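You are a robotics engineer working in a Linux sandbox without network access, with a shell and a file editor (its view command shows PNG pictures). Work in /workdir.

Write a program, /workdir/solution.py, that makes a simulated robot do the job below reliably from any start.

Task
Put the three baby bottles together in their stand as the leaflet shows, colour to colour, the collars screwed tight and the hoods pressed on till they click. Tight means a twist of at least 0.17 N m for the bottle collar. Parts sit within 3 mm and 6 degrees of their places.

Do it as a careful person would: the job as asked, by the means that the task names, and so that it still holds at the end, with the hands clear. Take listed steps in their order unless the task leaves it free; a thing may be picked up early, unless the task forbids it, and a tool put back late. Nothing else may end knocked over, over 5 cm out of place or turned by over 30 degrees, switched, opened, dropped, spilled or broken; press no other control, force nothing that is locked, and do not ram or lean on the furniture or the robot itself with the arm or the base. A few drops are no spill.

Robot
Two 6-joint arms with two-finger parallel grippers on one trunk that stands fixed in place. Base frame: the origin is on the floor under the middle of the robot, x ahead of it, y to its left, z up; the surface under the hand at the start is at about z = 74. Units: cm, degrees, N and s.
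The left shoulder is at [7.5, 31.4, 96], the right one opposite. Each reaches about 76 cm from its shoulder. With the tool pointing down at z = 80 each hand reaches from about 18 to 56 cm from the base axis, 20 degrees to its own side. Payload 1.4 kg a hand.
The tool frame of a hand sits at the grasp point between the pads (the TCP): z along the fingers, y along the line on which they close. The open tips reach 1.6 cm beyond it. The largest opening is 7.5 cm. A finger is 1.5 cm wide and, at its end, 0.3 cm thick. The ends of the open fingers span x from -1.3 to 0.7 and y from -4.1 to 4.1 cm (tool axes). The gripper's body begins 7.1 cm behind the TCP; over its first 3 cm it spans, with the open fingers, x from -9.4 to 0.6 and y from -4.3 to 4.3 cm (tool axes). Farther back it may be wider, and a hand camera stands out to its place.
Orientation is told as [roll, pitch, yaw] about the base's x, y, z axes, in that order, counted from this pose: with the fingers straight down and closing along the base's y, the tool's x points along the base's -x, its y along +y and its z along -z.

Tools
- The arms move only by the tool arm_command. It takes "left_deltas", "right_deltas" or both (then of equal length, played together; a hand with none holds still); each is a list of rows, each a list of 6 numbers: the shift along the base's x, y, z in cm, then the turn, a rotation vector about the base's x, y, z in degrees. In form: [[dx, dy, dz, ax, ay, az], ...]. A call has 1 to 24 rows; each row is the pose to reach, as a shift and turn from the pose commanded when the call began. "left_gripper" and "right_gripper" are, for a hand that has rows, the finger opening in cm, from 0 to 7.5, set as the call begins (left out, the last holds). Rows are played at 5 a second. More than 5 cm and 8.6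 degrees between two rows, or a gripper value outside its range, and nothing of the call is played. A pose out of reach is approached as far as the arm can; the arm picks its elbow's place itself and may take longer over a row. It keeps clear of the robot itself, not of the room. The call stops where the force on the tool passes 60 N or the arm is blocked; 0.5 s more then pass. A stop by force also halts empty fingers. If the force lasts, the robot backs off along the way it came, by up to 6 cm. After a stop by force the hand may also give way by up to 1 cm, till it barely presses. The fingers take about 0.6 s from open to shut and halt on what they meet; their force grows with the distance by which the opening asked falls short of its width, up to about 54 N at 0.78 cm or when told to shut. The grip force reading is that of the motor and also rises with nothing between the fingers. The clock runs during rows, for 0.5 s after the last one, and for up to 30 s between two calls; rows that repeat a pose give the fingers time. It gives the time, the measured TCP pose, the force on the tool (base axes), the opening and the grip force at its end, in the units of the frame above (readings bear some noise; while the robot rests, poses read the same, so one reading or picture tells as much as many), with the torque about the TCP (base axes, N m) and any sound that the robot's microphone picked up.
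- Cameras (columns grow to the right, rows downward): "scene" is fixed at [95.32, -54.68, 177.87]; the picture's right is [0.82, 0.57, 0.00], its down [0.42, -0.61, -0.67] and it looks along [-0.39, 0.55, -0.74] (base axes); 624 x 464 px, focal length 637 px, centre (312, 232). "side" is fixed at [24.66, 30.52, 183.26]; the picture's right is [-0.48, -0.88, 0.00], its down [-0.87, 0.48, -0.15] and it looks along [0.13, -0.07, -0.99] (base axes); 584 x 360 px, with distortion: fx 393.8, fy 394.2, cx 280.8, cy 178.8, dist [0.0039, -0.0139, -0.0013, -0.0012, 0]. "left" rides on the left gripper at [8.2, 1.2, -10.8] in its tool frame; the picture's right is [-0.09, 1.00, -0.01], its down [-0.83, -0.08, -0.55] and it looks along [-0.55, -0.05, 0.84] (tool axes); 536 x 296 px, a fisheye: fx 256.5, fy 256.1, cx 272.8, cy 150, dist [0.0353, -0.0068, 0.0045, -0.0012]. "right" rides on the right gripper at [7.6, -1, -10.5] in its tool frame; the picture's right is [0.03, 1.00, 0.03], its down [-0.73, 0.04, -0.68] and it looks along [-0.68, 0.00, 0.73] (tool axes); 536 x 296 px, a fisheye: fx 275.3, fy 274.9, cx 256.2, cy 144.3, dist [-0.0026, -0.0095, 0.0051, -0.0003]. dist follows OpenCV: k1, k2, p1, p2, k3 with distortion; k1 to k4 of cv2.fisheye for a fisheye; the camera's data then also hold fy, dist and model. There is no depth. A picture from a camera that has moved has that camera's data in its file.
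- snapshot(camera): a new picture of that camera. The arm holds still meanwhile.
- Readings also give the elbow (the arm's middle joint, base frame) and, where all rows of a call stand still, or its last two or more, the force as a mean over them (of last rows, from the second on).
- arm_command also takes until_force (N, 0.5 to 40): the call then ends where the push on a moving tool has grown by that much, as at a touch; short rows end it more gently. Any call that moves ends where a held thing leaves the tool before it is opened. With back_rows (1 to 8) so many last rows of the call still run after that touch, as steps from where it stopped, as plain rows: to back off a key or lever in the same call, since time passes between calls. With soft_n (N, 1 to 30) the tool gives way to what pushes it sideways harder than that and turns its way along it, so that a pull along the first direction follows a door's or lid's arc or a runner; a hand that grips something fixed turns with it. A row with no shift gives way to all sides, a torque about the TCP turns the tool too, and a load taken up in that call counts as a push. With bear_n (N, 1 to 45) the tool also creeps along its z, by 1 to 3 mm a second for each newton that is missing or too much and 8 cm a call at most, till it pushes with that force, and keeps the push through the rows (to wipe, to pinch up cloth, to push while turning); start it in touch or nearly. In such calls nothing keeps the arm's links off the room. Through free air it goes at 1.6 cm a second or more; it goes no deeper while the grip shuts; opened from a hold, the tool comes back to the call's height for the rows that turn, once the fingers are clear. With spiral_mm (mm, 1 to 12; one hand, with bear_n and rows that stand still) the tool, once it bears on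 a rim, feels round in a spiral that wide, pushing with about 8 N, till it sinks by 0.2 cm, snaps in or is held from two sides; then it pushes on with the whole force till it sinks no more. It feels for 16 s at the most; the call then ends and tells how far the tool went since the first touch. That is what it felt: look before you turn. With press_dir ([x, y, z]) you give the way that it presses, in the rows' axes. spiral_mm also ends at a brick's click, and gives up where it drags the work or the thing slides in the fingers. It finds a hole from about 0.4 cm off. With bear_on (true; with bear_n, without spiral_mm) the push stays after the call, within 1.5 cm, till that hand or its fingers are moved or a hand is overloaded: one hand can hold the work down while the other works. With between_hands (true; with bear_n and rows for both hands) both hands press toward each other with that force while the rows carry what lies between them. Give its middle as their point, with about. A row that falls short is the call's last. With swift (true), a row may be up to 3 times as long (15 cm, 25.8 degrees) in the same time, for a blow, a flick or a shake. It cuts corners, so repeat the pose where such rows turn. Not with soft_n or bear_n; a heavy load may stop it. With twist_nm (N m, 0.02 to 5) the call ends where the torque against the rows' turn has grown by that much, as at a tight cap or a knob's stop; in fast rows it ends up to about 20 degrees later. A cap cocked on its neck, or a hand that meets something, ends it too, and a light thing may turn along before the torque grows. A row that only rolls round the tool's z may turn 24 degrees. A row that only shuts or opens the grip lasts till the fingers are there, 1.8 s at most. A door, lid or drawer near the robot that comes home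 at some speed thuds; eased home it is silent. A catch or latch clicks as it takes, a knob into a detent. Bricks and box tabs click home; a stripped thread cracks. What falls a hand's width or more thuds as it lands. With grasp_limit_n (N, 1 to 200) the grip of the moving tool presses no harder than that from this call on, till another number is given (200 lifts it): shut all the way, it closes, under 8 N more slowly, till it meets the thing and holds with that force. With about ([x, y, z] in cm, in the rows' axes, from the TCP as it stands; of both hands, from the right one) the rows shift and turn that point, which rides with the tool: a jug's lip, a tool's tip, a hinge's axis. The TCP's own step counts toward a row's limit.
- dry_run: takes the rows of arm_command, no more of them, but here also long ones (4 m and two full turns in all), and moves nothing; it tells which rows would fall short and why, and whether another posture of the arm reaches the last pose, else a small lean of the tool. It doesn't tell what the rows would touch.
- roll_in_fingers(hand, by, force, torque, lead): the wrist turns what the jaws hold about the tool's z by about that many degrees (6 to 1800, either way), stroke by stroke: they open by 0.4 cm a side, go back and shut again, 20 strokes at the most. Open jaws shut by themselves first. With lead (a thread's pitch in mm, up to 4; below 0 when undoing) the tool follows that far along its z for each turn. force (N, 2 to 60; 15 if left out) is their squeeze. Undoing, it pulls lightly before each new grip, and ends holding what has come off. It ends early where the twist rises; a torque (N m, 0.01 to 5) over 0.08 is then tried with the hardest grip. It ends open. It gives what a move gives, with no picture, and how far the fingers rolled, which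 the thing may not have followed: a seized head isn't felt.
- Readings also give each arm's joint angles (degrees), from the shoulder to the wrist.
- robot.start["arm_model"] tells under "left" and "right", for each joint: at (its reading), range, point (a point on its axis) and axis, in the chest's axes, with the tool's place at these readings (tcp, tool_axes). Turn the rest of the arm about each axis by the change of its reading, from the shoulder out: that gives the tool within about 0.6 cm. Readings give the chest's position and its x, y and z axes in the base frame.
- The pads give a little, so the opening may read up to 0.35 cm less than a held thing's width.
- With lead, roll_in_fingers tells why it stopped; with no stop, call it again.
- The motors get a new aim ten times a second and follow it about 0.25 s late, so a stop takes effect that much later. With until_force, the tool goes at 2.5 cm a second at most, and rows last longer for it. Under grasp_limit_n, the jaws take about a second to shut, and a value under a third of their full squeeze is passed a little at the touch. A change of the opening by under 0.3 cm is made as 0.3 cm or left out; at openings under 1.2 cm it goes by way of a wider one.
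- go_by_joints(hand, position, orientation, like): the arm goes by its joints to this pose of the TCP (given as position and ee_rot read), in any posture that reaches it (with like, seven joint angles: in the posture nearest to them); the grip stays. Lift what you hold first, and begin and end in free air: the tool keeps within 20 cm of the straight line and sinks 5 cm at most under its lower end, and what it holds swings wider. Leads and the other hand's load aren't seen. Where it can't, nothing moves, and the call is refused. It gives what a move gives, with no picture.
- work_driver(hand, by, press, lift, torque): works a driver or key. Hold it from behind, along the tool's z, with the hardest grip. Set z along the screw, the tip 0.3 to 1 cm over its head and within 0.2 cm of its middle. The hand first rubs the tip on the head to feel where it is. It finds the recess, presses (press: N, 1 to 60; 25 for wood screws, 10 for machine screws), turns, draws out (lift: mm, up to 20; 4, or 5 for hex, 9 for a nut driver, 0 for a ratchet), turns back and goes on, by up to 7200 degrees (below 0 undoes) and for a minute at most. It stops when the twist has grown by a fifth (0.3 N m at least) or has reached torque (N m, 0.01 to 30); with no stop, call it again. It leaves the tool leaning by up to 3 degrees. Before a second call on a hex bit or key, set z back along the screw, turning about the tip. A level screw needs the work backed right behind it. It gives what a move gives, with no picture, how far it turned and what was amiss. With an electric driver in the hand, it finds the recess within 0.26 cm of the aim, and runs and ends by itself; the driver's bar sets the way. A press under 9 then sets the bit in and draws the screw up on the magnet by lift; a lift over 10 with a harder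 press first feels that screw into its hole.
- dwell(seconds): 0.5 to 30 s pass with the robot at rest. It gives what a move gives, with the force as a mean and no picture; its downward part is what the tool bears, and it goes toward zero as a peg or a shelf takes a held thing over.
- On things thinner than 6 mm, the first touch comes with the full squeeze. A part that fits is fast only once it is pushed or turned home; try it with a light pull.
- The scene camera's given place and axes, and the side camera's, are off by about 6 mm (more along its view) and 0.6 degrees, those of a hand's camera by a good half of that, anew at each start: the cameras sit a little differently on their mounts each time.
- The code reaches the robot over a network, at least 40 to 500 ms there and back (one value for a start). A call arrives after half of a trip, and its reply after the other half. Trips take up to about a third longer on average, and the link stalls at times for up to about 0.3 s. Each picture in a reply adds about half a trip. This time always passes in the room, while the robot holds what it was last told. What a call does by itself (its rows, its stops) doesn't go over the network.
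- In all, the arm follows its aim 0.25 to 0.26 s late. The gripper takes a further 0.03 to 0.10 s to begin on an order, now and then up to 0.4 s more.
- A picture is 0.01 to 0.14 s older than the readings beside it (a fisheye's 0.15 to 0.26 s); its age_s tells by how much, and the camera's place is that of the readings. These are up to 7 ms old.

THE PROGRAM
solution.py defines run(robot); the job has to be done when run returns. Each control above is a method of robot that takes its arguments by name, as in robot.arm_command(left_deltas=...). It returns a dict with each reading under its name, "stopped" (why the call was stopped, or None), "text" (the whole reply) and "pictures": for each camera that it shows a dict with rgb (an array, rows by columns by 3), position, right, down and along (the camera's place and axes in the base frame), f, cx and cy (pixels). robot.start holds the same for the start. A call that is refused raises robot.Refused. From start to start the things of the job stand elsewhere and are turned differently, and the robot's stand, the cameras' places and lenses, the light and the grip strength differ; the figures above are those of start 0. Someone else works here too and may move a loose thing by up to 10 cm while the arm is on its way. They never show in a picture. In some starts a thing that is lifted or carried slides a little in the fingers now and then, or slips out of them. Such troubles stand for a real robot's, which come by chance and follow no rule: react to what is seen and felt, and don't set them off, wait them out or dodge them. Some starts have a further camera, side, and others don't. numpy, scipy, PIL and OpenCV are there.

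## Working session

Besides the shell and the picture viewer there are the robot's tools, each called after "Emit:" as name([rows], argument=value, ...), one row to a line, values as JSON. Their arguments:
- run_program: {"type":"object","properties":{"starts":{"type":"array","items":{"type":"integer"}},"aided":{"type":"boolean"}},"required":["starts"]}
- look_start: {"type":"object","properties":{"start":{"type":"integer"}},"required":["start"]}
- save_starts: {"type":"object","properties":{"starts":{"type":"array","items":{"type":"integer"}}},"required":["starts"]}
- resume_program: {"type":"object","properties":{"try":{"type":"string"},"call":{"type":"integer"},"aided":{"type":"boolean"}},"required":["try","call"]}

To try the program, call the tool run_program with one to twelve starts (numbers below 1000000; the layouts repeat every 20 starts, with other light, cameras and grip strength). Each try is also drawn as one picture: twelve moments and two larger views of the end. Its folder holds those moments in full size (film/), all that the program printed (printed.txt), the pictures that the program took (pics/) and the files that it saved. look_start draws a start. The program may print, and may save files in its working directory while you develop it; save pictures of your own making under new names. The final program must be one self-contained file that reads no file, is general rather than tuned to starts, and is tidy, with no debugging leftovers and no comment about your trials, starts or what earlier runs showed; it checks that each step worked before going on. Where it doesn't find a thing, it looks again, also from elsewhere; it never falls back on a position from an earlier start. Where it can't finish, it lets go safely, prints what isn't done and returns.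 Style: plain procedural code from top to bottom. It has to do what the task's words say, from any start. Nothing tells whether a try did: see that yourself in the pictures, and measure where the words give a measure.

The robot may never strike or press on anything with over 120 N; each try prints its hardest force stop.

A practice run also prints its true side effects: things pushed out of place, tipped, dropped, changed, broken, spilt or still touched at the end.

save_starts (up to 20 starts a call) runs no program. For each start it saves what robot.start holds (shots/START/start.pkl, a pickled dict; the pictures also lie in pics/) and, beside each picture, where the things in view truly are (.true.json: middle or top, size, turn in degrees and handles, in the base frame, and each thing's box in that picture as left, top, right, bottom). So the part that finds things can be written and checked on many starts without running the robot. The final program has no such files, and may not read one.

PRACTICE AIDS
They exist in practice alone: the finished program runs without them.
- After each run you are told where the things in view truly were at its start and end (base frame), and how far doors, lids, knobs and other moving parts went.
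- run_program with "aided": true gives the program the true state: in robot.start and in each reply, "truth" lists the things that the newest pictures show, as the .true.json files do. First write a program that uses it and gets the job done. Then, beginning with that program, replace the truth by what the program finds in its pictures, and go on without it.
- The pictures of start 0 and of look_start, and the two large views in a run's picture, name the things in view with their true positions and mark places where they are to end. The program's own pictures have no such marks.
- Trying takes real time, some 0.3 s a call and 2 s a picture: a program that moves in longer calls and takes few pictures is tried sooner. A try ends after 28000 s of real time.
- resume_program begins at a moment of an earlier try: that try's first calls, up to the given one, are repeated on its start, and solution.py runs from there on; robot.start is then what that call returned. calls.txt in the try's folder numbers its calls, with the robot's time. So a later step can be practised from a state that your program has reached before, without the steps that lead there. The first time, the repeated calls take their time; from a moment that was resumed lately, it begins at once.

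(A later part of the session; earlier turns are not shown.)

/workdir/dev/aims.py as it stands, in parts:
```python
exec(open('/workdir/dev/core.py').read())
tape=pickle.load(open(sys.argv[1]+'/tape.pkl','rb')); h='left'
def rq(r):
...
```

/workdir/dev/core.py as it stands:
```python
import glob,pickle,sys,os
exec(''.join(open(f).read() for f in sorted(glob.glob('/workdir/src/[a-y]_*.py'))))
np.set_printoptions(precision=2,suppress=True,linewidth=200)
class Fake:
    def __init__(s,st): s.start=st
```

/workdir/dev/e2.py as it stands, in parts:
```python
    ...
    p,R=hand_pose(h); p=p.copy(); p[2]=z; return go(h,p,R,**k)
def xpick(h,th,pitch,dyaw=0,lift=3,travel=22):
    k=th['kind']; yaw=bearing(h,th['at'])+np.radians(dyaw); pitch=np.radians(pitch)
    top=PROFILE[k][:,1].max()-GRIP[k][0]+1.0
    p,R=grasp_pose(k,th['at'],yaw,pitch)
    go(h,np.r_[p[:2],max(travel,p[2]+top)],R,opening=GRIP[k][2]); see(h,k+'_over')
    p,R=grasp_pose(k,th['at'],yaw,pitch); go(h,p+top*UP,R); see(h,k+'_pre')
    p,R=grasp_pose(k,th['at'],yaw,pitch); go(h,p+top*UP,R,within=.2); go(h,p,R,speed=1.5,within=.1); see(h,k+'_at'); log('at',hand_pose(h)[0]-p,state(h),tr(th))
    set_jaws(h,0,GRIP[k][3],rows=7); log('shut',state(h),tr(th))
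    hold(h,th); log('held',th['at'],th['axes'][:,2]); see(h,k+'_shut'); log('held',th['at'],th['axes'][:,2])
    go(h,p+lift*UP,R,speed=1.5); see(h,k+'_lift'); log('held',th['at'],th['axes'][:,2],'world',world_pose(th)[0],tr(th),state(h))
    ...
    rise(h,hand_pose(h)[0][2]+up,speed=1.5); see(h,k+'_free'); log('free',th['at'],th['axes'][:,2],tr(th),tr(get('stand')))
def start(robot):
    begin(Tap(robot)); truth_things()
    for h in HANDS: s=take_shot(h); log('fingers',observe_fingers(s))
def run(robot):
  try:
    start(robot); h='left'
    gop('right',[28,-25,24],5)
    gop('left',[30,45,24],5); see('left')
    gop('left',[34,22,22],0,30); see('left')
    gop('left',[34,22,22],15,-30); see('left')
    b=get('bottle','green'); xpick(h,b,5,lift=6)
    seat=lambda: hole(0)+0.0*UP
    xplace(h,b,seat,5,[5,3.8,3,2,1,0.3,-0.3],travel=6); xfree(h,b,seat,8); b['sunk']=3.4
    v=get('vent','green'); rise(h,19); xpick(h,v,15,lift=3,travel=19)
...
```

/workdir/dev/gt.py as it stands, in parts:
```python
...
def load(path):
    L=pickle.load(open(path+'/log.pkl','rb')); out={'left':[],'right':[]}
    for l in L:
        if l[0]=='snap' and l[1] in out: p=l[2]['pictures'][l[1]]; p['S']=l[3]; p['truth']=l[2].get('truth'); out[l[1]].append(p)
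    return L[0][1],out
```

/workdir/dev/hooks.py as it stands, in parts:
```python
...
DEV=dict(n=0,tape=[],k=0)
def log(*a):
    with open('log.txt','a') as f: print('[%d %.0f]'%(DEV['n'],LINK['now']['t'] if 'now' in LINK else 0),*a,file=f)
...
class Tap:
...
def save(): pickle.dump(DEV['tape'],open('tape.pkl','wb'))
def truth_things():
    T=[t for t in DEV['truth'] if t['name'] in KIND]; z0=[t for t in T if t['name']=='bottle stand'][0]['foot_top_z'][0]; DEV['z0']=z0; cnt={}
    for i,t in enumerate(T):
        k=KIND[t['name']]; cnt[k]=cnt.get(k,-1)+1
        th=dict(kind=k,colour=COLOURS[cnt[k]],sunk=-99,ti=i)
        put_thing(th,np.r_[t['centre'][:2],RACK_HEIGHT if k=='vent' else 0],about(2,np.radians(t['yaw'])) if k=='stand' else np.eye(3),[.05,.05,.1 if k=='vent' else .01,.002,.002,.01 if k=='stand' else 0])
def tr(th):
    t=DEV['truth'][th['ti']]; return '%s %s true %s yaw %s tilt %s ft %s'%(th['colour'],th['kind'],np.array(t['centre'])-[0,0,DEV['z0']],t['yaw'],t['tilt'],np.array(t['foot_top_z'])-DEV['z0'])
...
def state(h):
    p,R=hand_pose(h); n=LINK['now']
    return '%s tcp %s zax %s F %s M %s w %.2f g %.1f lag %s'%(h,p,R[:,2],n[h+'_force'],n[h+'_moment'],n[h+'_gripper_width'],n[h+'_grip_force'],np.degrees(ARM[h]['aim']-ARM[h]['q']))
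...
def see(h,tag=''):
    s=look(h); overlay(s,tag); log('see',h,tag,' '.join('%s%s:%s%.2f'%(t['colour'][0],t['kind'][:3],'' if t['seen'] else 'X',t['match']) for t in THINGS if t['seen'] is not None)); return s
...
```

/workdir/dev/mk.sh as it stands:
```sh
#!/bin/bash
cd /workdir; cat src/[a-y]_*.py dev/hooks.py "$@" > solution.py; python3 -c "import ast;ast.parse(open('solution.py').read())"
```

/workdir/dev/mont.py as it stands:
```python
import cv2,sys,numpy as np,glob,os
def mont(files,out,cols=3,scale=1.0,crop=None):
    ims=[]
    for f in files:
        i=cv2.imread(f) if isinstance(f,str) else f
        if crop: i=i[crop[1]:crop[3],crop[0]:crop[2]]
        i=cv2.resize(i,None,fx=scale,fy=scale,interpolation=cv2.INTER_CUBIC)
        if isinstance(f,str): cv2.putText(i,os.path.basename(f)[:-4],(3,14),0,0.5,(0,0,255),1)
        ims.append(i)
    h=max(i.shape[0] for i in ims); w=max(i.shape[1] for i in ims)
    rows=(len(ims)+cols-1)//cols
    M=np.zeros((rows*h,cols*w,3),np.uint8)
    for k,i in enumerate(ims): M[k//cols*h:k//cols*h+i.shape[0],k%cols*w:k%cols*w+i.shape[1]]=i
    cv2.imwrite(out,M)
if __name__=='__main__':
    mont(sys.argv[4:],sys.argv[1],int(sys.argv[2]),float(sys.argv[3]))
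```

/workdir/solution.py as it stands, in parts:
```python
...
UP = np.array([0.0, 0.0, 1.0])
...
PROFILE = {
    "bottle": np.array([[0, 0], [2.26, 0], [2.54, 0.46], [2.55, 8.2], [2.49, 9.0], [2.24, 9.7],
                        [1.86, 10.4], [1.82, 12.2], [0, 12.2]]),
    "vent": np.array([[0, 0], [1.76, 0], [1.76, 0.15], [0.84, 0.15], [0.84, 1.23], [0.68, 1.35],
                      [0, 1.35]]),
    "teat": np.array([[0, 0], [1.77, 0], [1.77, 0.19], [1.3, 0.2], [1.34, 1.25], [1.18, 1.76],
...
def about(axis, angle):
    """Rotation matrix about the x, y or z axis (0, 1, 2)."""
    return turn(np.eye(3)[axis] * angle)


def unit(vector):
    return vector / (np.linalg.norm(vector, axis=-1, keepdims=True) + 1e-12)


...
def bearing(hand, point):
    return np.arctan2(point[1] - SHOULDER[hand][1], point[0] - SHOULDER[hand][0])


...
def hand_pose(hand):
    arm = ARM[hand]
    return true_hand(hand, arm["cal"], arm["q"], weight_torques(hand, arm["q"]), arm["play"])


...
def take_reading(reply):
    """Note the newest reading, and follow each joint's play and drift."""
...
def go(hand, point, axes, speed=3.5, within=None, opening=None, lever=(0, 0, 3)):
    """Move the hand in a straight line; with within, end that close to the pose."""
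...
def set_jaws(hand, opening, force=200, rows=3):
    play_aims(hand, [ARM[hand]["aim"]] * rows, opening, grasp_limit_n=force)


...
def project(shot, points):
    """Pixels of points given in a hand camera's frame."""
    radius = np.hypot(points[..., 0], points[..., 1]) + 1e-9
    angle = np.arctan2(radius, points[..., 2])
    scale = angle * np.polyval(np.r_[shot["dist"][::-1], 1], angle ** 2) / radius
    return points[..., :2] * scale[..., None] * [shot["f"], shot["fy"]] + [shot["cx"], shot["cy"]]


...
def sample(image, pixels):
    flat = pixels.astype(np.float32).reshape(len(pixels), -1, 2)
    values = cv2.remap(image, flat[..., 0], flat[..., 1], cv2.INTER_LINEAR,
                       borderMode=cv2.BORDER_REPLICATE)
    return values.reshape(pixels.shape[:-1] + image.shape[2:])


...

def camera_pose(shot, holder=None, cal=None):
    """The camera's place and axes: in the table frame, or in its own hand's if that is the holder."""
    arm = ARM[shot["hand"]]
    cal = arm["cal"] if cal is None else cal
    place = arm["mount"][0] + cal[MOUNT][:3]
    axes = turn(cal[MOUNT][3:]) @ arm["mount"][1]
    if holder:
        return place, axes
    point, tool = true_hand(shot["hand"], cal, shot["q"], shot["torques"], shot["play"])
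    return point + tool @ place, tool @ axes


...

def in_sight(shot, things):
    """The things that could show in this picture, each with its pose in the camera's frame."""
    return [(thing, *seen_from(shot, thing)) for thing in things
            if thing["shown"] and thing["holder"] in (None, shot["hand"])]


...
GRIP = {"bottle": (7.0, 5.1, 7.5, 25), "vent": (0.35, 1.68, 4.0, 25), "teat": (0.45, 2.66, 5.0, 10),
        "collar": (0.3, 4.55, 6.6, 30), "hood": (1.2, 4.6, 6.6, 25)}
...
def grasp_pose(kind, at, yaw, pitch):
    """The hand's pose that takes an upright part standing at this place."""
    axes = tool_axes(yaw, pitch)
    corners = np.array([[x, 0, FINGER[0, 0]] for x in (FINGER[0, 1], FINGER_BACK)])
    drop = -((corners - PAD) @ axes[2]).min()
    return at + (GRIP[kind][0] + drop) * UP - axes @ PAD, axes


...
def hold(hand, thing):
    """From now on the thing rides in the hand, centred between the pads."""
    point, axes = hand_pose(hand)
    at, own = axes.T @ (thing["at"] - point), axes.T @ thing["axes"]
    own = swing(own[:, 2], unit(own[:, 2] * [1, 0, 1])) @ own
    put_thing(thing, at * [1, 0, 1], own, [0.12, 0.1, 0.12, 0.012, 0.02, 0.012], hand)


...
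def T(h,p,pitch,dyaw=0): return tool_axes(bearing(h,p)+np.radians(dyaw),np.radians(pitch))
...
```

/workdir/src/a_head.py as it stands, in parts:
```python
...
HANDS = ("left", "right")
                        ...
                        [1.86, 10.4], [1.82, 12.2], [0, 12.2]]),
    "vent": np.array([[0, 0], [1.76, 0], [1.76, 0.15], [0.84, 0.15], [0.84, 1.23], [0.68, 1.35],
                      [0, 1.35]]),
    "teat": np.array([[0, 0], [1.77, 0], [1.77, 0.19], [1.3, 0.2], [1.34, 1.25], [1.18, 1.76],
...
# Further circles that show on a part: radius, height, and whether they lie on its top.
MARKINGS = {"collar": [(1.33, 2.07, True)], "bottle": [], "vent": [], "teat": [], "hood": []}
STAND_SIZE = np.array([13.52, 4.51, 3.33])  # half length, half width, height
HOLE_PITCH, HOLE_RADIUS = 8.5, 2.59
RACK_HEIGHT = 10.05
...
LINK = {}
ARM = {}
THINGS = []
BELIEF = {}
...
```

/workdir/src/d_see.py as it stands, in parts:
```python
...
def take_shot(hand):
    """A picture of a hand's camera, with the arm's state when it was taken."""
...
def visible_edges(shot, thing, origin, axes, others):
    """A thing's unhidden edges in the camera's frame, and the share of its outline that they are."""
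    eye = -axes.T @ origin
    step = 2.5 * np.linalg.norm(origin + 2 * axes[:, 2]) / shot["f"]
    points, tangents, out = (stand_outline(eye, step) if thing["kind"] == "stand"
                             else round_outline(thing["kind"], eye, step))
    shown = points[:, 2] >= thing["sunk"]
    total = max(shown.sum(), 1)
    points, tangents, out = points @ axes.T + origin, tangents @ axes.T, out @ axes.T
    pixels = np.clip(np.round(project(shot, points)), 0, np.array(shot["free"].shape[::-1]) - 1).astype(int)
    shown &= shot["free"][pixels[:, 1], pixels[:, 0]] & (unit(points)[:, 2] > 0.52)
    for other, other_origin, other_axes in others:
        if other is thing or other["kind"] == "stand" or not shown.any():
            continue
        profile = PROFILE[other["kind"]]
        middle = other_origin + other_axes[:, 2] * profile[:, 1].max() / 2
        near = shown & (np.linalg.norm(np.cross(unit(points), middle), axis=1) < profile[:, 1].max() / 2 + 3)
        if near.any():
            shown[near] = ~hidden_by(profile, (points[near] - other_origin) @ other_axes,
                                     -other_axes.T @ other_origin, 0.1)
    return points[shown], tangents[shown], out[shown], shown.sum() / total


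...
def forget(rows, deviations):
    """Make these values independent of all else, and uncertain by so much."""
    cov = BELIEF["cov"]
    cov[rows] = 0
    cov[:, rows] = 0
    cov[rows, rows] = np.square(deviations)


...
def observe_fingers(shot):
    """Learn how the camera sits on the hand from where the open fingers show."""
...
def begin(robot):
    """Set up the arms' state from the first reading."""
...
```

View /workdir/tmp/m.jpg

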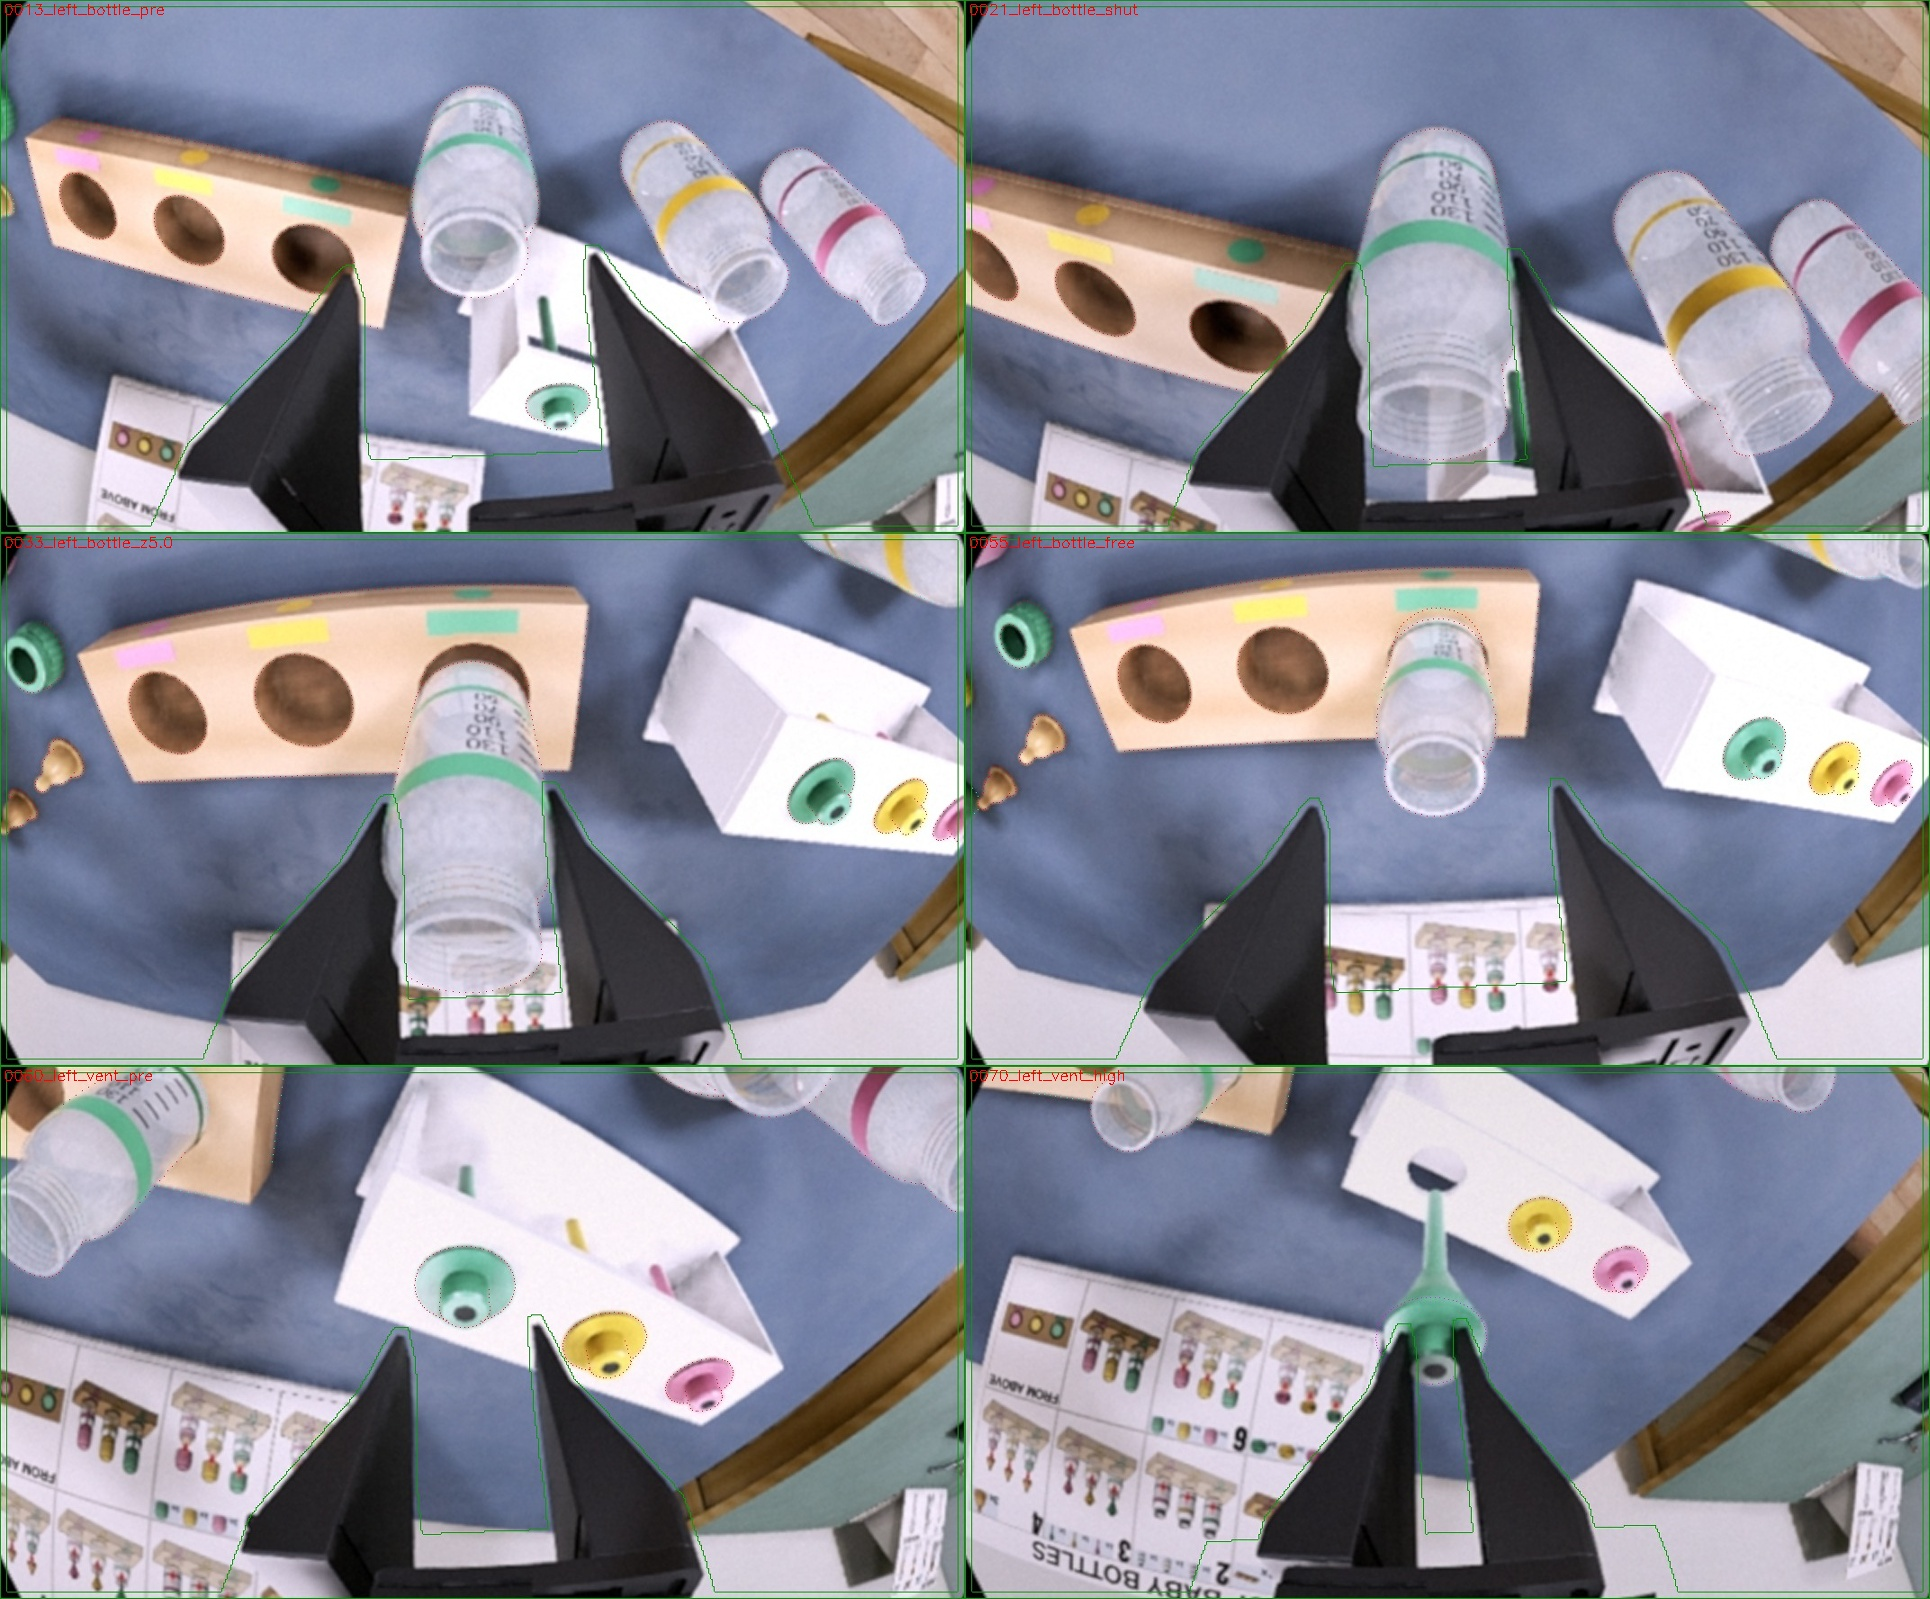

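View /workdir/tmp/m2.jpg

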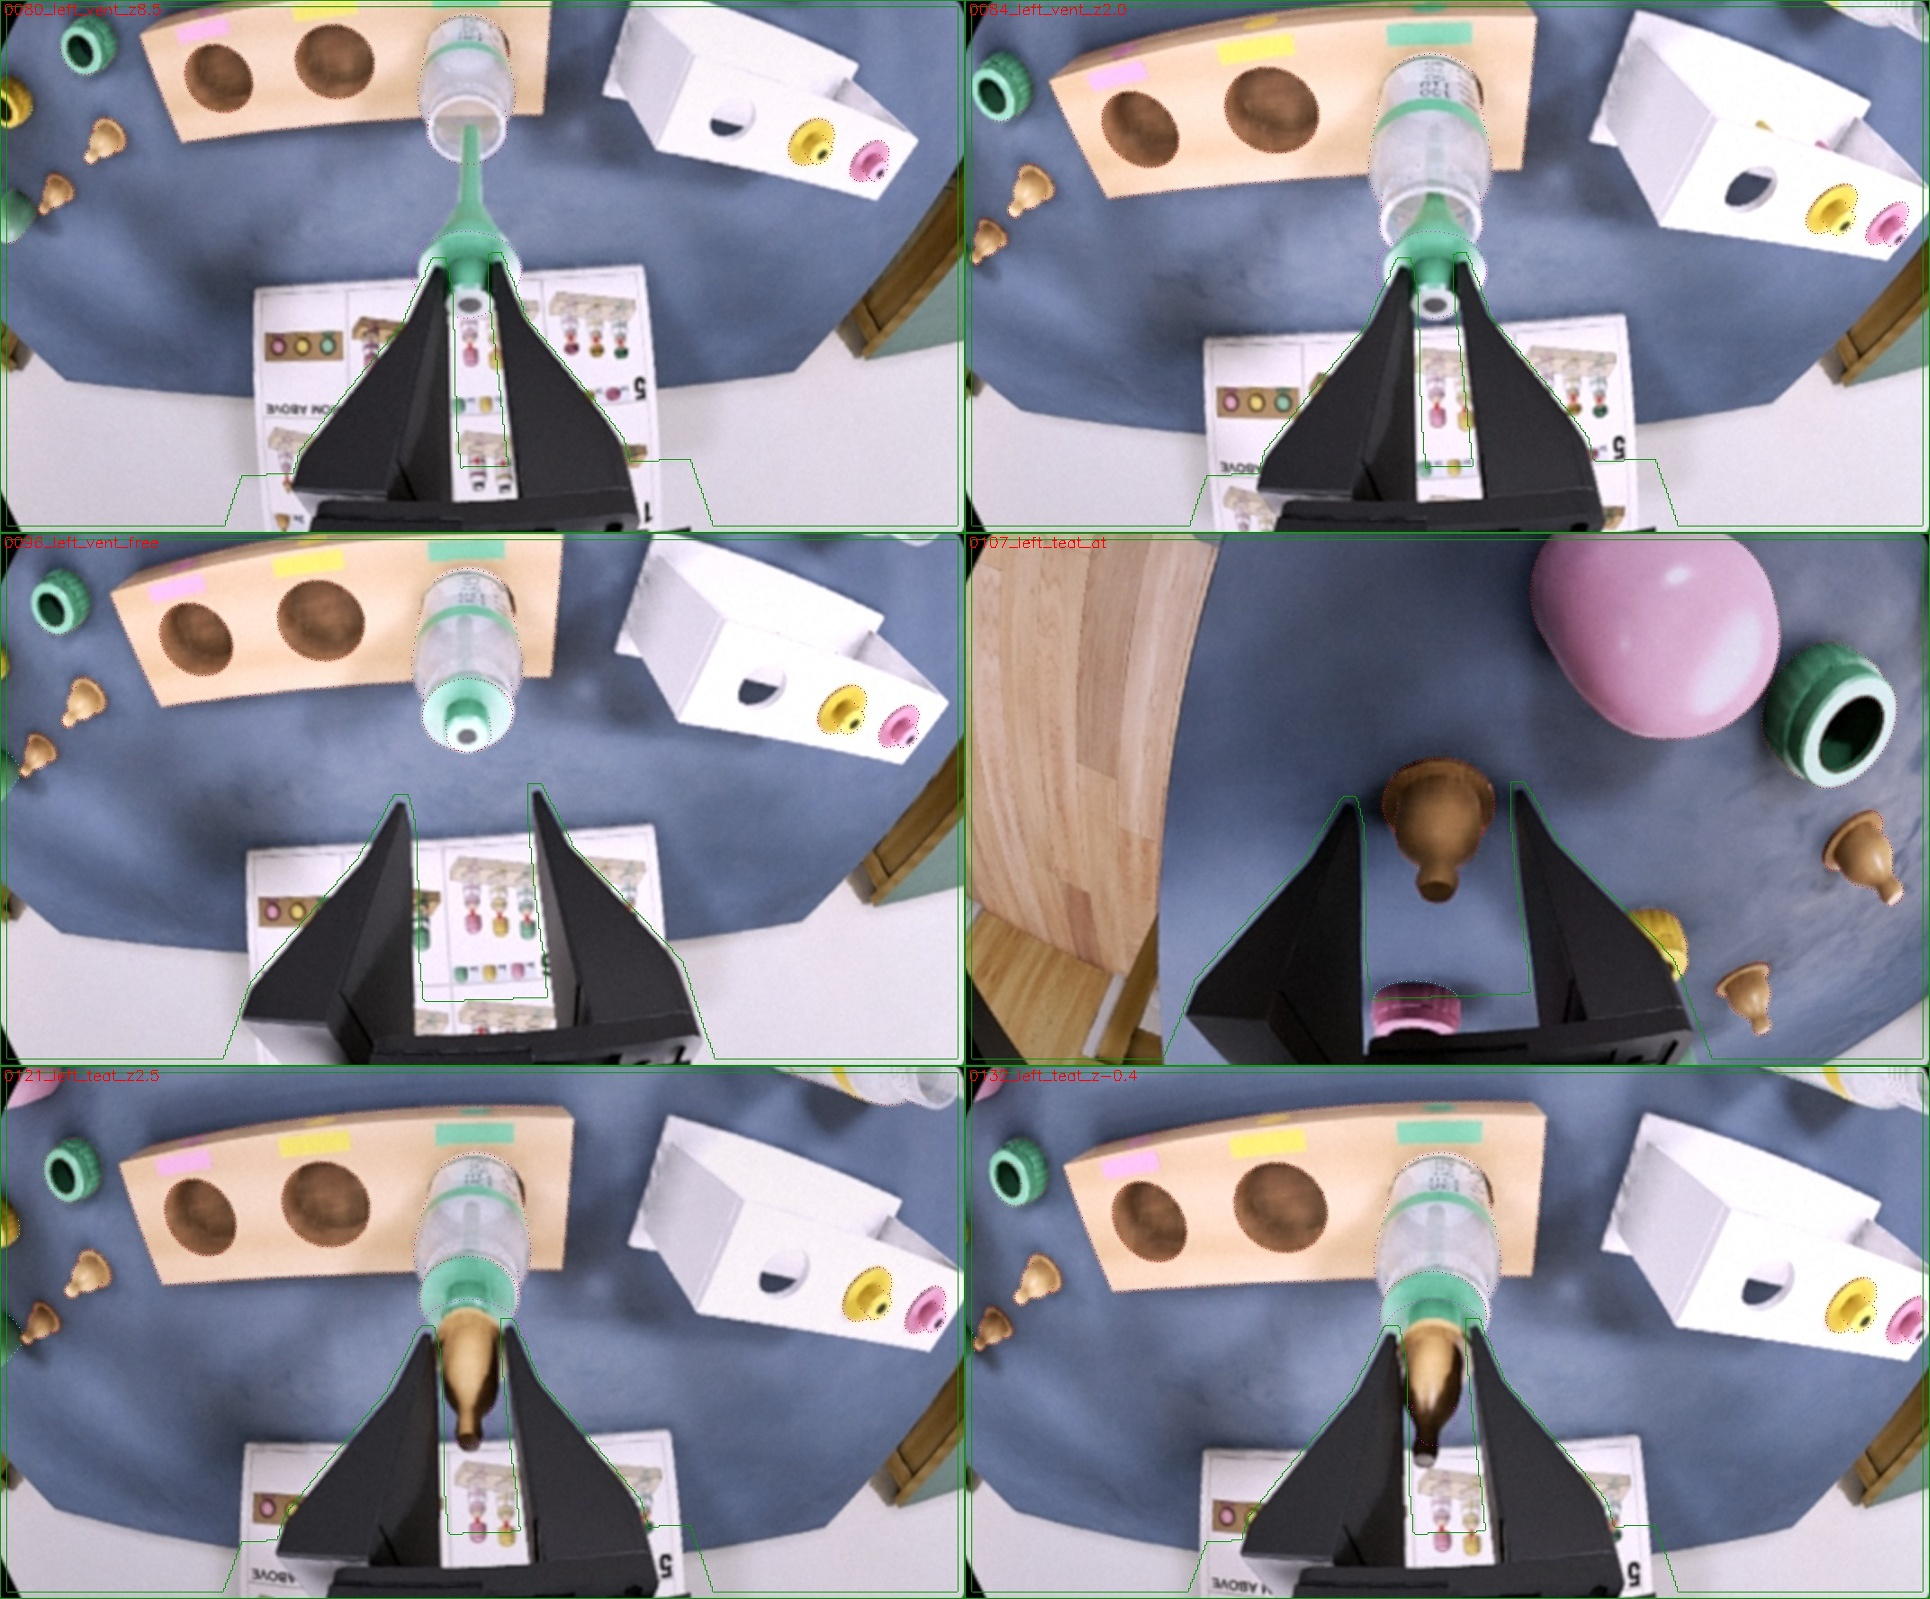

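```bash
cd /workdir
cat > dev/replay.py <<'EOF'
import pickle,os,copy,numpy as np
def replay(run,hook=None):
    """Runs a try's own solution.py against its tape; gives its namespace and the seen list."""
    run=os.path.abspath(run); tape=pickle.load(open(run+'/tape.pkl','rb')); ns={'__name__':'sol'}
    exec(open(run+'/solution.py').read(),ns); it=iter(tape[1:]); seen=[]
    class R:
        start=tape[0][2]; Refused=type('Refused',(Exception,),{})
        def __getattr__(s,name):
            def f(**k):
                n,_,r=next(it); assert n==name,(n,name); return r
            return f
    ns['log']=lambda *a:None; ns['save']=lambda:None; ns['overlay']=lambda *a,**k:None; ns['checkpoint']=lambda *a,**k:None
    look=ns['look']
    def mylook(h,*a,**k):
        s=look(h,*a,**k)
        seen.append(dict(n=ns['DEV']['n'],shot={k:v for k,v in s.items() if k not in('lab','smooth','grain')},cam=ns['camera_pose'](s),truth=ns['DEV']['truth'],things=[(dict(t),o,a) for t,o,a in ns['in_sight'](s,ns['THINGS'])])); return s
    ns['look']=mylook
    if hook: hook(ns)
    try: ns['run'](R())
    except StopIteration: pass
    return ns,seen
EOF
cat > dev/unwrap.py <<'EOF'
exec(open('/workdir/dev/core.py').read())
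from replay import replay
from mont import mont
ns,seen=replay('runs/008_start0'); pickle.dump(seen,open('tmp/seen8.pkl','wb'))
S={s['n']:s for s in seen}
def get(n,kind,col): return [(o,a) for t,o,a in S[n]['things'] if t['kind']==kind and t['colour']==col][0]
def side(n,kind,col,zr,xr,sc=60,surf=None):
    o,a=get(n,kind,col); eye=-a.T@o; f=unit(eye*[1,1,0]); r=np.cross(UP,f)
    zs=np.arange(zr[1],zr[0],-1/sc); xs=np.arange(-xr,xr,1/sc)
    P=xs[None,:,None]*r+zs[:,None,None]*UP
    if surf: 
        R=np.interp(zs,PROFILE[kind][1:-1,1],PROFILE[kind][1:-1,0]); P=P+np.sqrt(np.maximum(R[:,None]**2-xs[None]**2,0))[...,None]*f
    im=sample(S[n]['shot']['rgb'],project(S[n]['shot'],P@a.T+o))[...,::-1].copy()
    for z in range(int(zr[0]),int(zr[1])+1):
        y=int((zr[1]-z)*sc); cv2.line(im,(0,y),(18,y),(0,0,255)); cv2.line(im,(im.shape[1]//2-6,y),(im.shape[1]//2+6,y),(0,0,255)); cv2.putText(im,str(z),(20,y+4),0,.4,(0,0,255))
    for x in range(-int(xr),int(xr)+1): cv2.line(im,(int((x+xr)*sc),0),(int((x+xr)*sc),12),(0,0,255))
    return im
mont([side(19,'bottle','green',(-.5,13),3,surf=1),side(19,'bottle','yellow',(-.5,13),3,surf=1),side(19,'bottle','pink',(-.5,13),3,surf=1),side(70,'vent','green',(-10,3.5),3),side(75,'vent','green',(-10,3.5),3)],'tmp/m.jpg',5)
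for n,c in((19,'green'),(19,'yellow'),(13,'green')):
    o,a=get(n,'bottle',c); eye=-a.T@o; f=unit(eye*[1,1,0]); zs=np.arange(0,9,.02); P=np.array([[(about(2,t)@f)*2.55+z*UP for t in np.linspace(-.5,.5,21)] for z in zs])
    lab=np.median(sample(cv2.cvtColor(S[n]['shot']['rgb'].astype(np.float32)/255,cv2.COLOR_RGB2Lab),project(S[n]['shot'],P@a.T+o)),1); ch=np.linalg.norm(lab[:,1:]-np.median(lab[:,1:],0),axis=1)
    for lo,hi in((0,4),(4,9)):
        m=(zs>lo)&(zs<hi); on=zs[m][ch[m]>ch[m].max()/2]; print(n,c,on.min(),on.max())
EOF
python3 dev/unwrap.py
```

```text
19 green 0.02 3.34
19 green 7.44 8.5
19 yellow 2.88 3.3200000000000003
19 yellow 7.42 8.46
13 green 0.02 3.5
13 green 7.4 8.44
```

View /workdir/tmp/m.jpg

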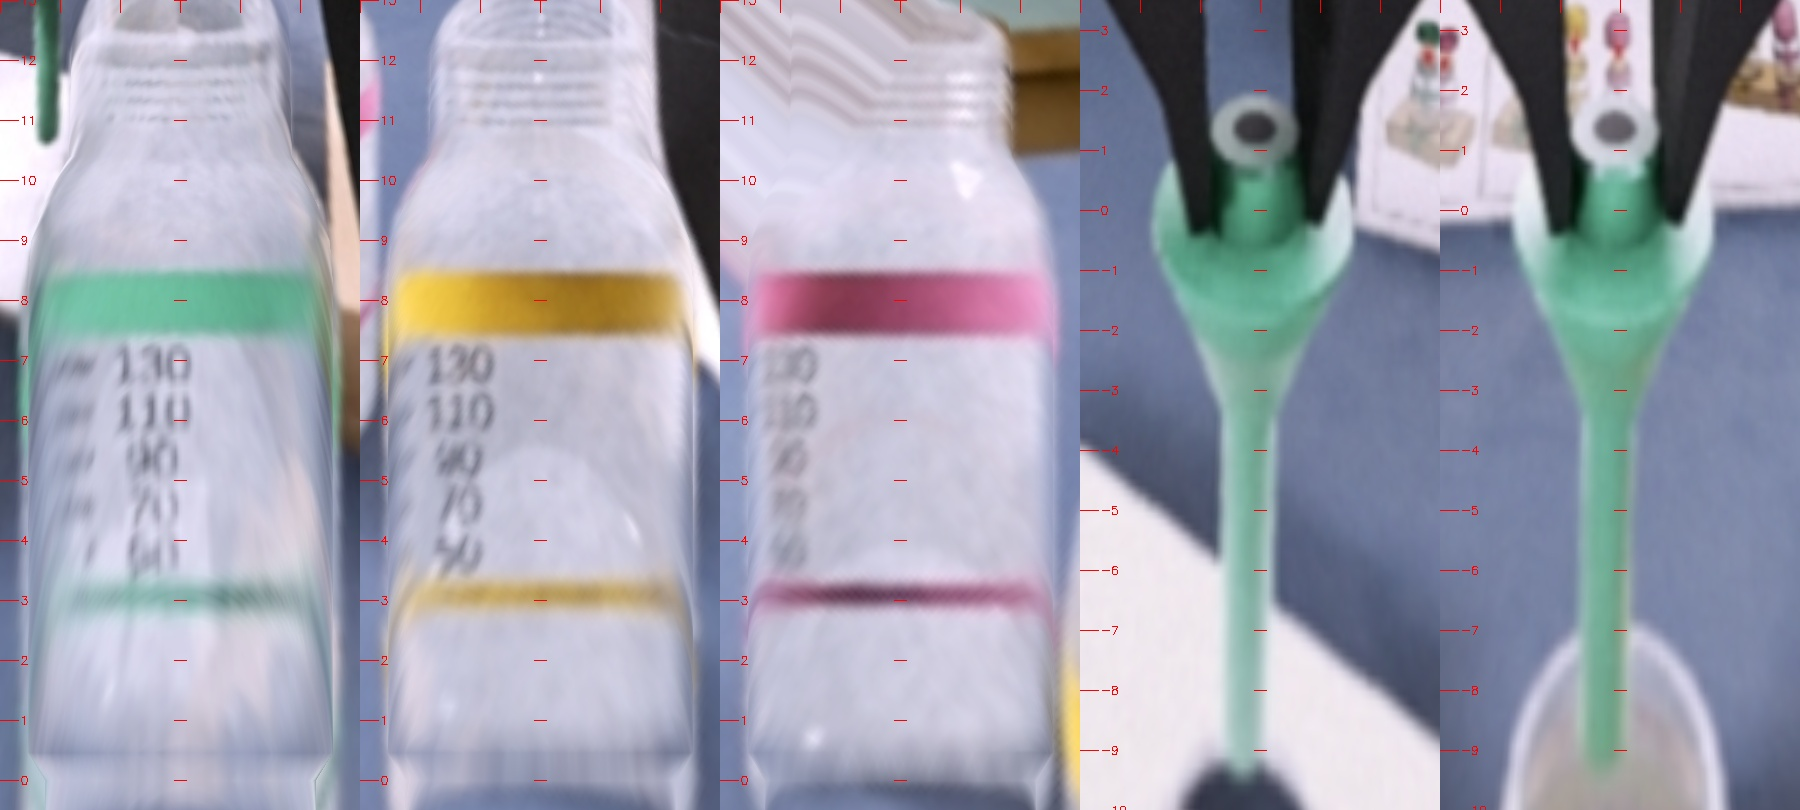

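```bash
cd /workdir && python3 - <<'EOF'
s=open('src/a_head.py').read()
s=s.replace('''    "vent": np.array([[0, 0], [1.76, 0], [1.76, 0.15], [0.84, 0.15], [0.84, 1.23], [0.68, 1.35],
                      [0, 1.35]]),''','''    "vent": np.array([[0, -8.55], [0.38, -8.55], [0.42, -3.1], [1.3, -0.8], [1.33, 0], [1.76, 0],
                      [1.76, 0.15], [0.84, 0.15], [0.84, 1.23], [0.68, 1.35], [0, 1.35]]),''')
s=s.replace('''MARKINGS = {"collar": [(1.33, 2.07, True)], "bottle": [], "vent": [], "teat": [], "hood": []}''','''MARKINGS = {"bottle": [(2.56, 7.43, False), (2.56, 8.47, False)], "vent": [(0.36, 1.35, True)],
            "teat": [], "collar": [(1.33, 2.07, True)], "hood": []}''')
s=s.replace("HOLE_PITCH, HOLE_RADIUS = 8.5, 2.59","HOLE_PITCH, HOLE_RADIUS, HOLE_FLOOR = 8.5, 2.59, 0.78")
open('src/a_head.py','w').write(s)
s=open('src/d_see.py').read()
s=s.replace('''        middle = other_origin + other_axes[:, 2] * profile[:, 1].max() / 2
        near = shown & (np.linalg.norm(np.cross(unit(points), middle), axis=1) < profile[:, 1].max() / 2 + 3)''','''        middle = other_origin + other_axes[:, 2] * (profile[0, 1] + profile[-1, 1]) / 2
        near = shown & (np.linalg.norm(np.cross(unit(points), middle), axis=1) < np.ptp(profile[:, 1]) / 2 + 3)''')
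open('src/d_see.py','w').write(s)
s=open('dev/hooks.py').read()
s=s.replace("sunk=-99,ti=i","sunk=0 if k=='vent' else -99,ti=i")
s+='''
def start(robot):
    if 'STATE' in globals():
        import base64,zlib
        A,Th,B,D=pickle.loads(zlib.decompress(base64.b64decode(STATE))); ARM.update(A); THINGS.extend(Th); BELIEF.update(B); DEV.update(D)
        LINK['robot']=Tap(robot); take_reading(robot.start); DEV['truth']=DEV['truth'] or D['truth']; return
    begin(Tap(robot)); truth_things()
    for h in HANDS: s=take_shot(h); log('fingers',observe_fingers(s))
def hole(i):
    s=get('stand'); k=(i-1)*(1 if s['axes'][1,0]<0 else -1); return s['at']+s['axes'][:,0]*k*HOLE_PITCH+HOLE_FLOOR*UP
def rise(h,z,**k):
    p,R=hand_pose(h); p=p.copy(); p[2]=z; return go(h,p,R,**k)
'''
open('dev/hooks.py','w').write(s)
EOF
cat > dev/ck.py <<'EOF'
# usage: ck.py RUN CALL -> tmp/state.py (the program's state after that call)
import sys,pickle,zlib,base64,os
run=os.path.abspath(sys.argv[1]); N=int(sys.argv[2]); tape=pickle.load(open(run+'/tape.pkl','rb')); ns={'__name__':'sol'}
exec(open(run+'/solution.py').read(),ns); it=iter(tape[1:])
class Stop(BaseException): pass
class R:
    start=tape[0][2]; Refused=type('Refused',(Exception,),{})
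    def __getattr__(s,name):
        def f(**k):
            if ns['DEV']['n']>=N: raise Stop
            n,_,r=next(it); assert n==name,(n,name); return r
        return f
ns['log']=lambda *a:None; ns['save']=lambda:None; ns['overlay']=lambda *a,**k:None
try: ns['run'](R())
except Stop: pass
D={k:v for k,v in ns['DEV'].items() if k!='tape'}; B={k:v for k,v in ns['BELIEF'].items() if k!='shots'}
open('/workdir/tmp/state.py','w').write('STATE=%r\n'%base64.b64encode(zlib.compress(pickle.dumps((ns['ARM'],ns['THINGS'],B,D)))).decode()); print('state at',ns['DEV']['n'],ns['LINK']['now']['t'])
EOF
python3 dev/ck.py runs/008_start0 96; sed -n 94,98p runs/008_start0/calls.txt | cut -c1-150
python3 - <<'EOF'
s=open('/workdir/dev/e2.py').read()
a=s.index('def xpick'); b=s.index('def start(')
open('/workdir/dev/x.py','w').write(s[a:b].replace("hold(h,th);","hold(h,th); th['sunk']=-99;"))
EOF
cat > dev/e3.py <<'EOF'
def run(robot):
  try:
    start(robot); h='left'
    for v in THINGS:
        if v['kind']=='vent': v['sunk']=0
    t=get('teat','yellow'); rise(h,19)
    for name,z,op,forces in (('bulb',.45,4.5,(1,2,4,8)),('nip',2.7,3,(2,5,15)),('low',.05,5,(2,5,15))):
        GRIP['teat']=(z,0,op,1); yaw=bearing(h,t['at'])
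        p,R=grasp_pose('teat',t['at'],yaw,.09); go(h,np.r_[p[:2],19 if name=='bulb' else 7],R,opening=op); see(h,'over')
        p,R=grasp_pose('teat',t['at'],yaw,.09); go(h,np.r_[p[:2],6.5],R,within=.2); see(h,'pre')
        p,R=grasp_pose('teat',t['at'],yaw,.09); go(h,p,R,speed=1.5,within=.1); see(h,'at'); log(name,hand_pose(h)[0]-p,tr(t))
        t['shown']=False
        for f in forces:
            set_jaws(h,0,f,rows=12); log(name,f,state(h)[-80:-45],tr(t)); see(h,'%s_%d'%(name,f))
        set_jaws(h,op,rows=5); log('open',tr(t)); t['shown']=True; forget(t['index'],[.2,.2,.01,.002,.002,0]); rise(h,7); see(h,'after')
    log('DONE')
  finally: save()
EOF
bash dev/mk.sh tmp/state.py dev/x.py dev/e3.py
```

```text
state at 96 79.3
94 77.8 s snapshot
95 79.3 s arm_command
96 79.4 s snapshot
97 82.6 s arm_command
98 82.7 s snapshot
```

Emit:
resume_program(try="008_start0", call=96, aided=true)

```text
start 0: the program ran to its end; ended at 153 s after 64 calls; force stops 0; side effects: none; picture: runs/009_start0/film.png
truly, at the start (base frame, cm): bottle stand middle [43.0, 29.2, 75.7], turned -83.0 degrees; vented baby bottle middle [31.9, 44.2, 80.1], turned -93.0 degrees; vent tube middle [40.9, 52.7, 80.4], turned 99.0 degrees; latex teat middle [55.7, -3.7, 75.9], turned -58.0 degrees; vented baby bottle middle [29.1, 54.9, 80.1], turned -68.0 degrees; vent tube middle [41.1, 59.2, 80.4], turned 161.0 degrees; latex teat middle [33.0, -2.4, 75.9], turned -85.0 degrees; vented baby bottle middle [25.9, 64.5, 80.1], turned -68.0 degrees; vent tube middle [41.3, 65.7, 80.4], turned -18.0 degrees; latex teat middle [50.0, 6.3, 75.9], turned -71.0 degrees; bottle collar middle [41.1, 8.1, 75.0], turned -64.0 degrees; bottle hood middle [58.0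, -12.2, 76.4], turned -104.0 degrees; bottle collar middle [44.9, -4.2, 75.0], turned -93.0 degrees; bottle hood middle [49.3, -16.9, 76.4], turned -123.0 degrees; bottle collar middle [39.3, -14.4, 75.0], turned -68.0 degrees; bottle hood middle [33.0, 5.9, 76.4], turned -90.0 degrees
truly, at the end (base frame, cm): bottle stand middle [43.0, 29.2, 75.7], turned -83.0 degrees; vented baby bottle middle [42.1, 37.6, 80.9], turned -104.0 degrees; vent tube middle [42.1, 37.5, 83.4], turned 77.0 degrees; latex teat middle [55.7, -3.7, 75.9], turned -58.0 degrees; vented baby bottle middle [29.1, 54.9, 80.1], turned -68.0 degrees; vent tube middle [41.1, 59.2, 80.4], turned 161.0 degrees; latex teat middle [32.9, -2.6, 75.9], turned -85.0 degrees; vented baby bottle middle [25.9, 64.5, 80.1], turned -68.0 degrees; vent tube middle [41.3, 65.7, 80.4], turned -18.0 degrees; latex teat middle [50.0, 6.3, 75.9], turned -71.0 degrees; bottle collar middle [41.1, 8.1, 75.0], turned -64.0 degrees; bottle hood middle [58.0, -12.2, 76.4], turned -104.0 degrees; bottle collar middle [44.9, -4.2, 75.0], turned -93.0 degrees; bottle hood middle [49.3, -16.9, 76.4], turned -123.0 degrees; bottle collar middle [39.3, -14.4, 75.0], turned -68.0 degrees; bottle hood middle [33.0, 5.9, 76.4], turned -90.0 degrees
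```

```bash
cd /workdir && cut -c1-200 runs/009_start0/log.txt | grep -v ' see ' ; python3 -c "
import sys,glob; sys.path.insert(0,'dev')
from mont import mont
f=[x for x in sorted(glob.glob('runs/009_start0/ov/*')) if any(k in x for k in('bulb','nip','low','_at'))]
mont(f,'tmp/m.jpg',5,1.1,(370,190,690,460))"; tail -3 runs/009_start0/calls.txt; head -2 runs/009_start0/calls.txt
```

```text
[107 90] bulb [ 0.08 -0.05  0.04] yellow teat true [33.  -2.4  1.9] yaw -85.0 tilt 0 ft [0.  3.8]
[108 95] bulb 1 0.6] M [0.01, 0.02, 0.01] w 2.36 g  yellow teat true [33.  -2.5  1.9] yaw -85.0 tilt 0 ft [0.  3.8]
[110 98] bulb 2 .2] M [-0.01, 0.02, 0.01] w 1.94 g  yellow teat true [33.  -2.5  1.9] yaw -85.0 tilt 0 ft [0.  3.8]
[112 101] bulb 4 6] M [-0.02, 0.02, -0.01] w 1.71 g  yellow teat true [33.  -2.5  1.9] yaw -85.0 tilt 0 ft [0.  3.8]
[114 104] bulb 8 .2] M [0.01, 0.06, -0.02] w 1.71 g  yellow teat true [33.  -2.5  1.9] yaw -85.0 tilt 0 ft [0.  3.8]
[116 106] open yellow teat true [33.  -2.5  1.9] yaw -85.0 tilt 0 ft [0.  3.8]
[128 115] nip [-0.06 -0.05  0.05] yellow teat true [33.  -2.5  1.9] yaw -85.0 tilt 0 ft [0.  3.8]
[129 119] nip 2 1] M [-0.02, 0.01, -0.07] w 0.85 g  yellow teat true [32.9 -2.5  1.9] yaw -86.0 tilt 0 ft [0.  3.8]
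[131 122] nip 5 ] M [-0.05, 0.02, -0.02] w 0.61 g 2 yellow teat true [32.9 -2.5  1.9] yaw -86.0 tilt 0 ft [0.  3.8]
[133 126] nip 15 ] M [-0.02, 0.01, -0.03] w 0.61 g 2 yellow teat true [32.9 -2.5  1.9] yaw -86.0 tilt 0 ft [0.  3.8]
[135 128] open yellow teat true [32.9 -2.5  1.9] yaw -86.0 tilt 0 ft [0.  3.8]
[151 139] low [-0.13  0.07  0.07] yellow teat true [32.9 -2.5  1.9] yaw -86.0 tilt 0 ft [0.  3.8]
[152 143] low 2 .8] M [0.01, 0.03, -0.02] w 2.57 g  yellow teat true [32.9 -2.5  1.9] yaw -86.0 tilt 0 ft [0.  3.8]
[154 146] low 5 0.9] M [-0.02, 0.02, 0.0] w 2.27 g  yellow teat true [32.9 -2.6  1.9] yaw -85.0 tilt 0 ft [0.  3.8]
[156 150] low 15 5] M [0.06, 0.01, -0.03] w 2.20 g 1 yellow teat true [32.9 -2.6  1.9] yaw -85.0 tilt 0 ft [0.  3.8]
[158 152] open yellow teat true [32.9 -2.6  1.9] yaw -85.0 tilt 0 ft [0.  3.8]
[160 153] DONE
158 151.6 s arm_command
159 152.6 s arm_command
160 152.7 s snapshot
1 0.1 s snapshot
2 0.4 s snapshot
```

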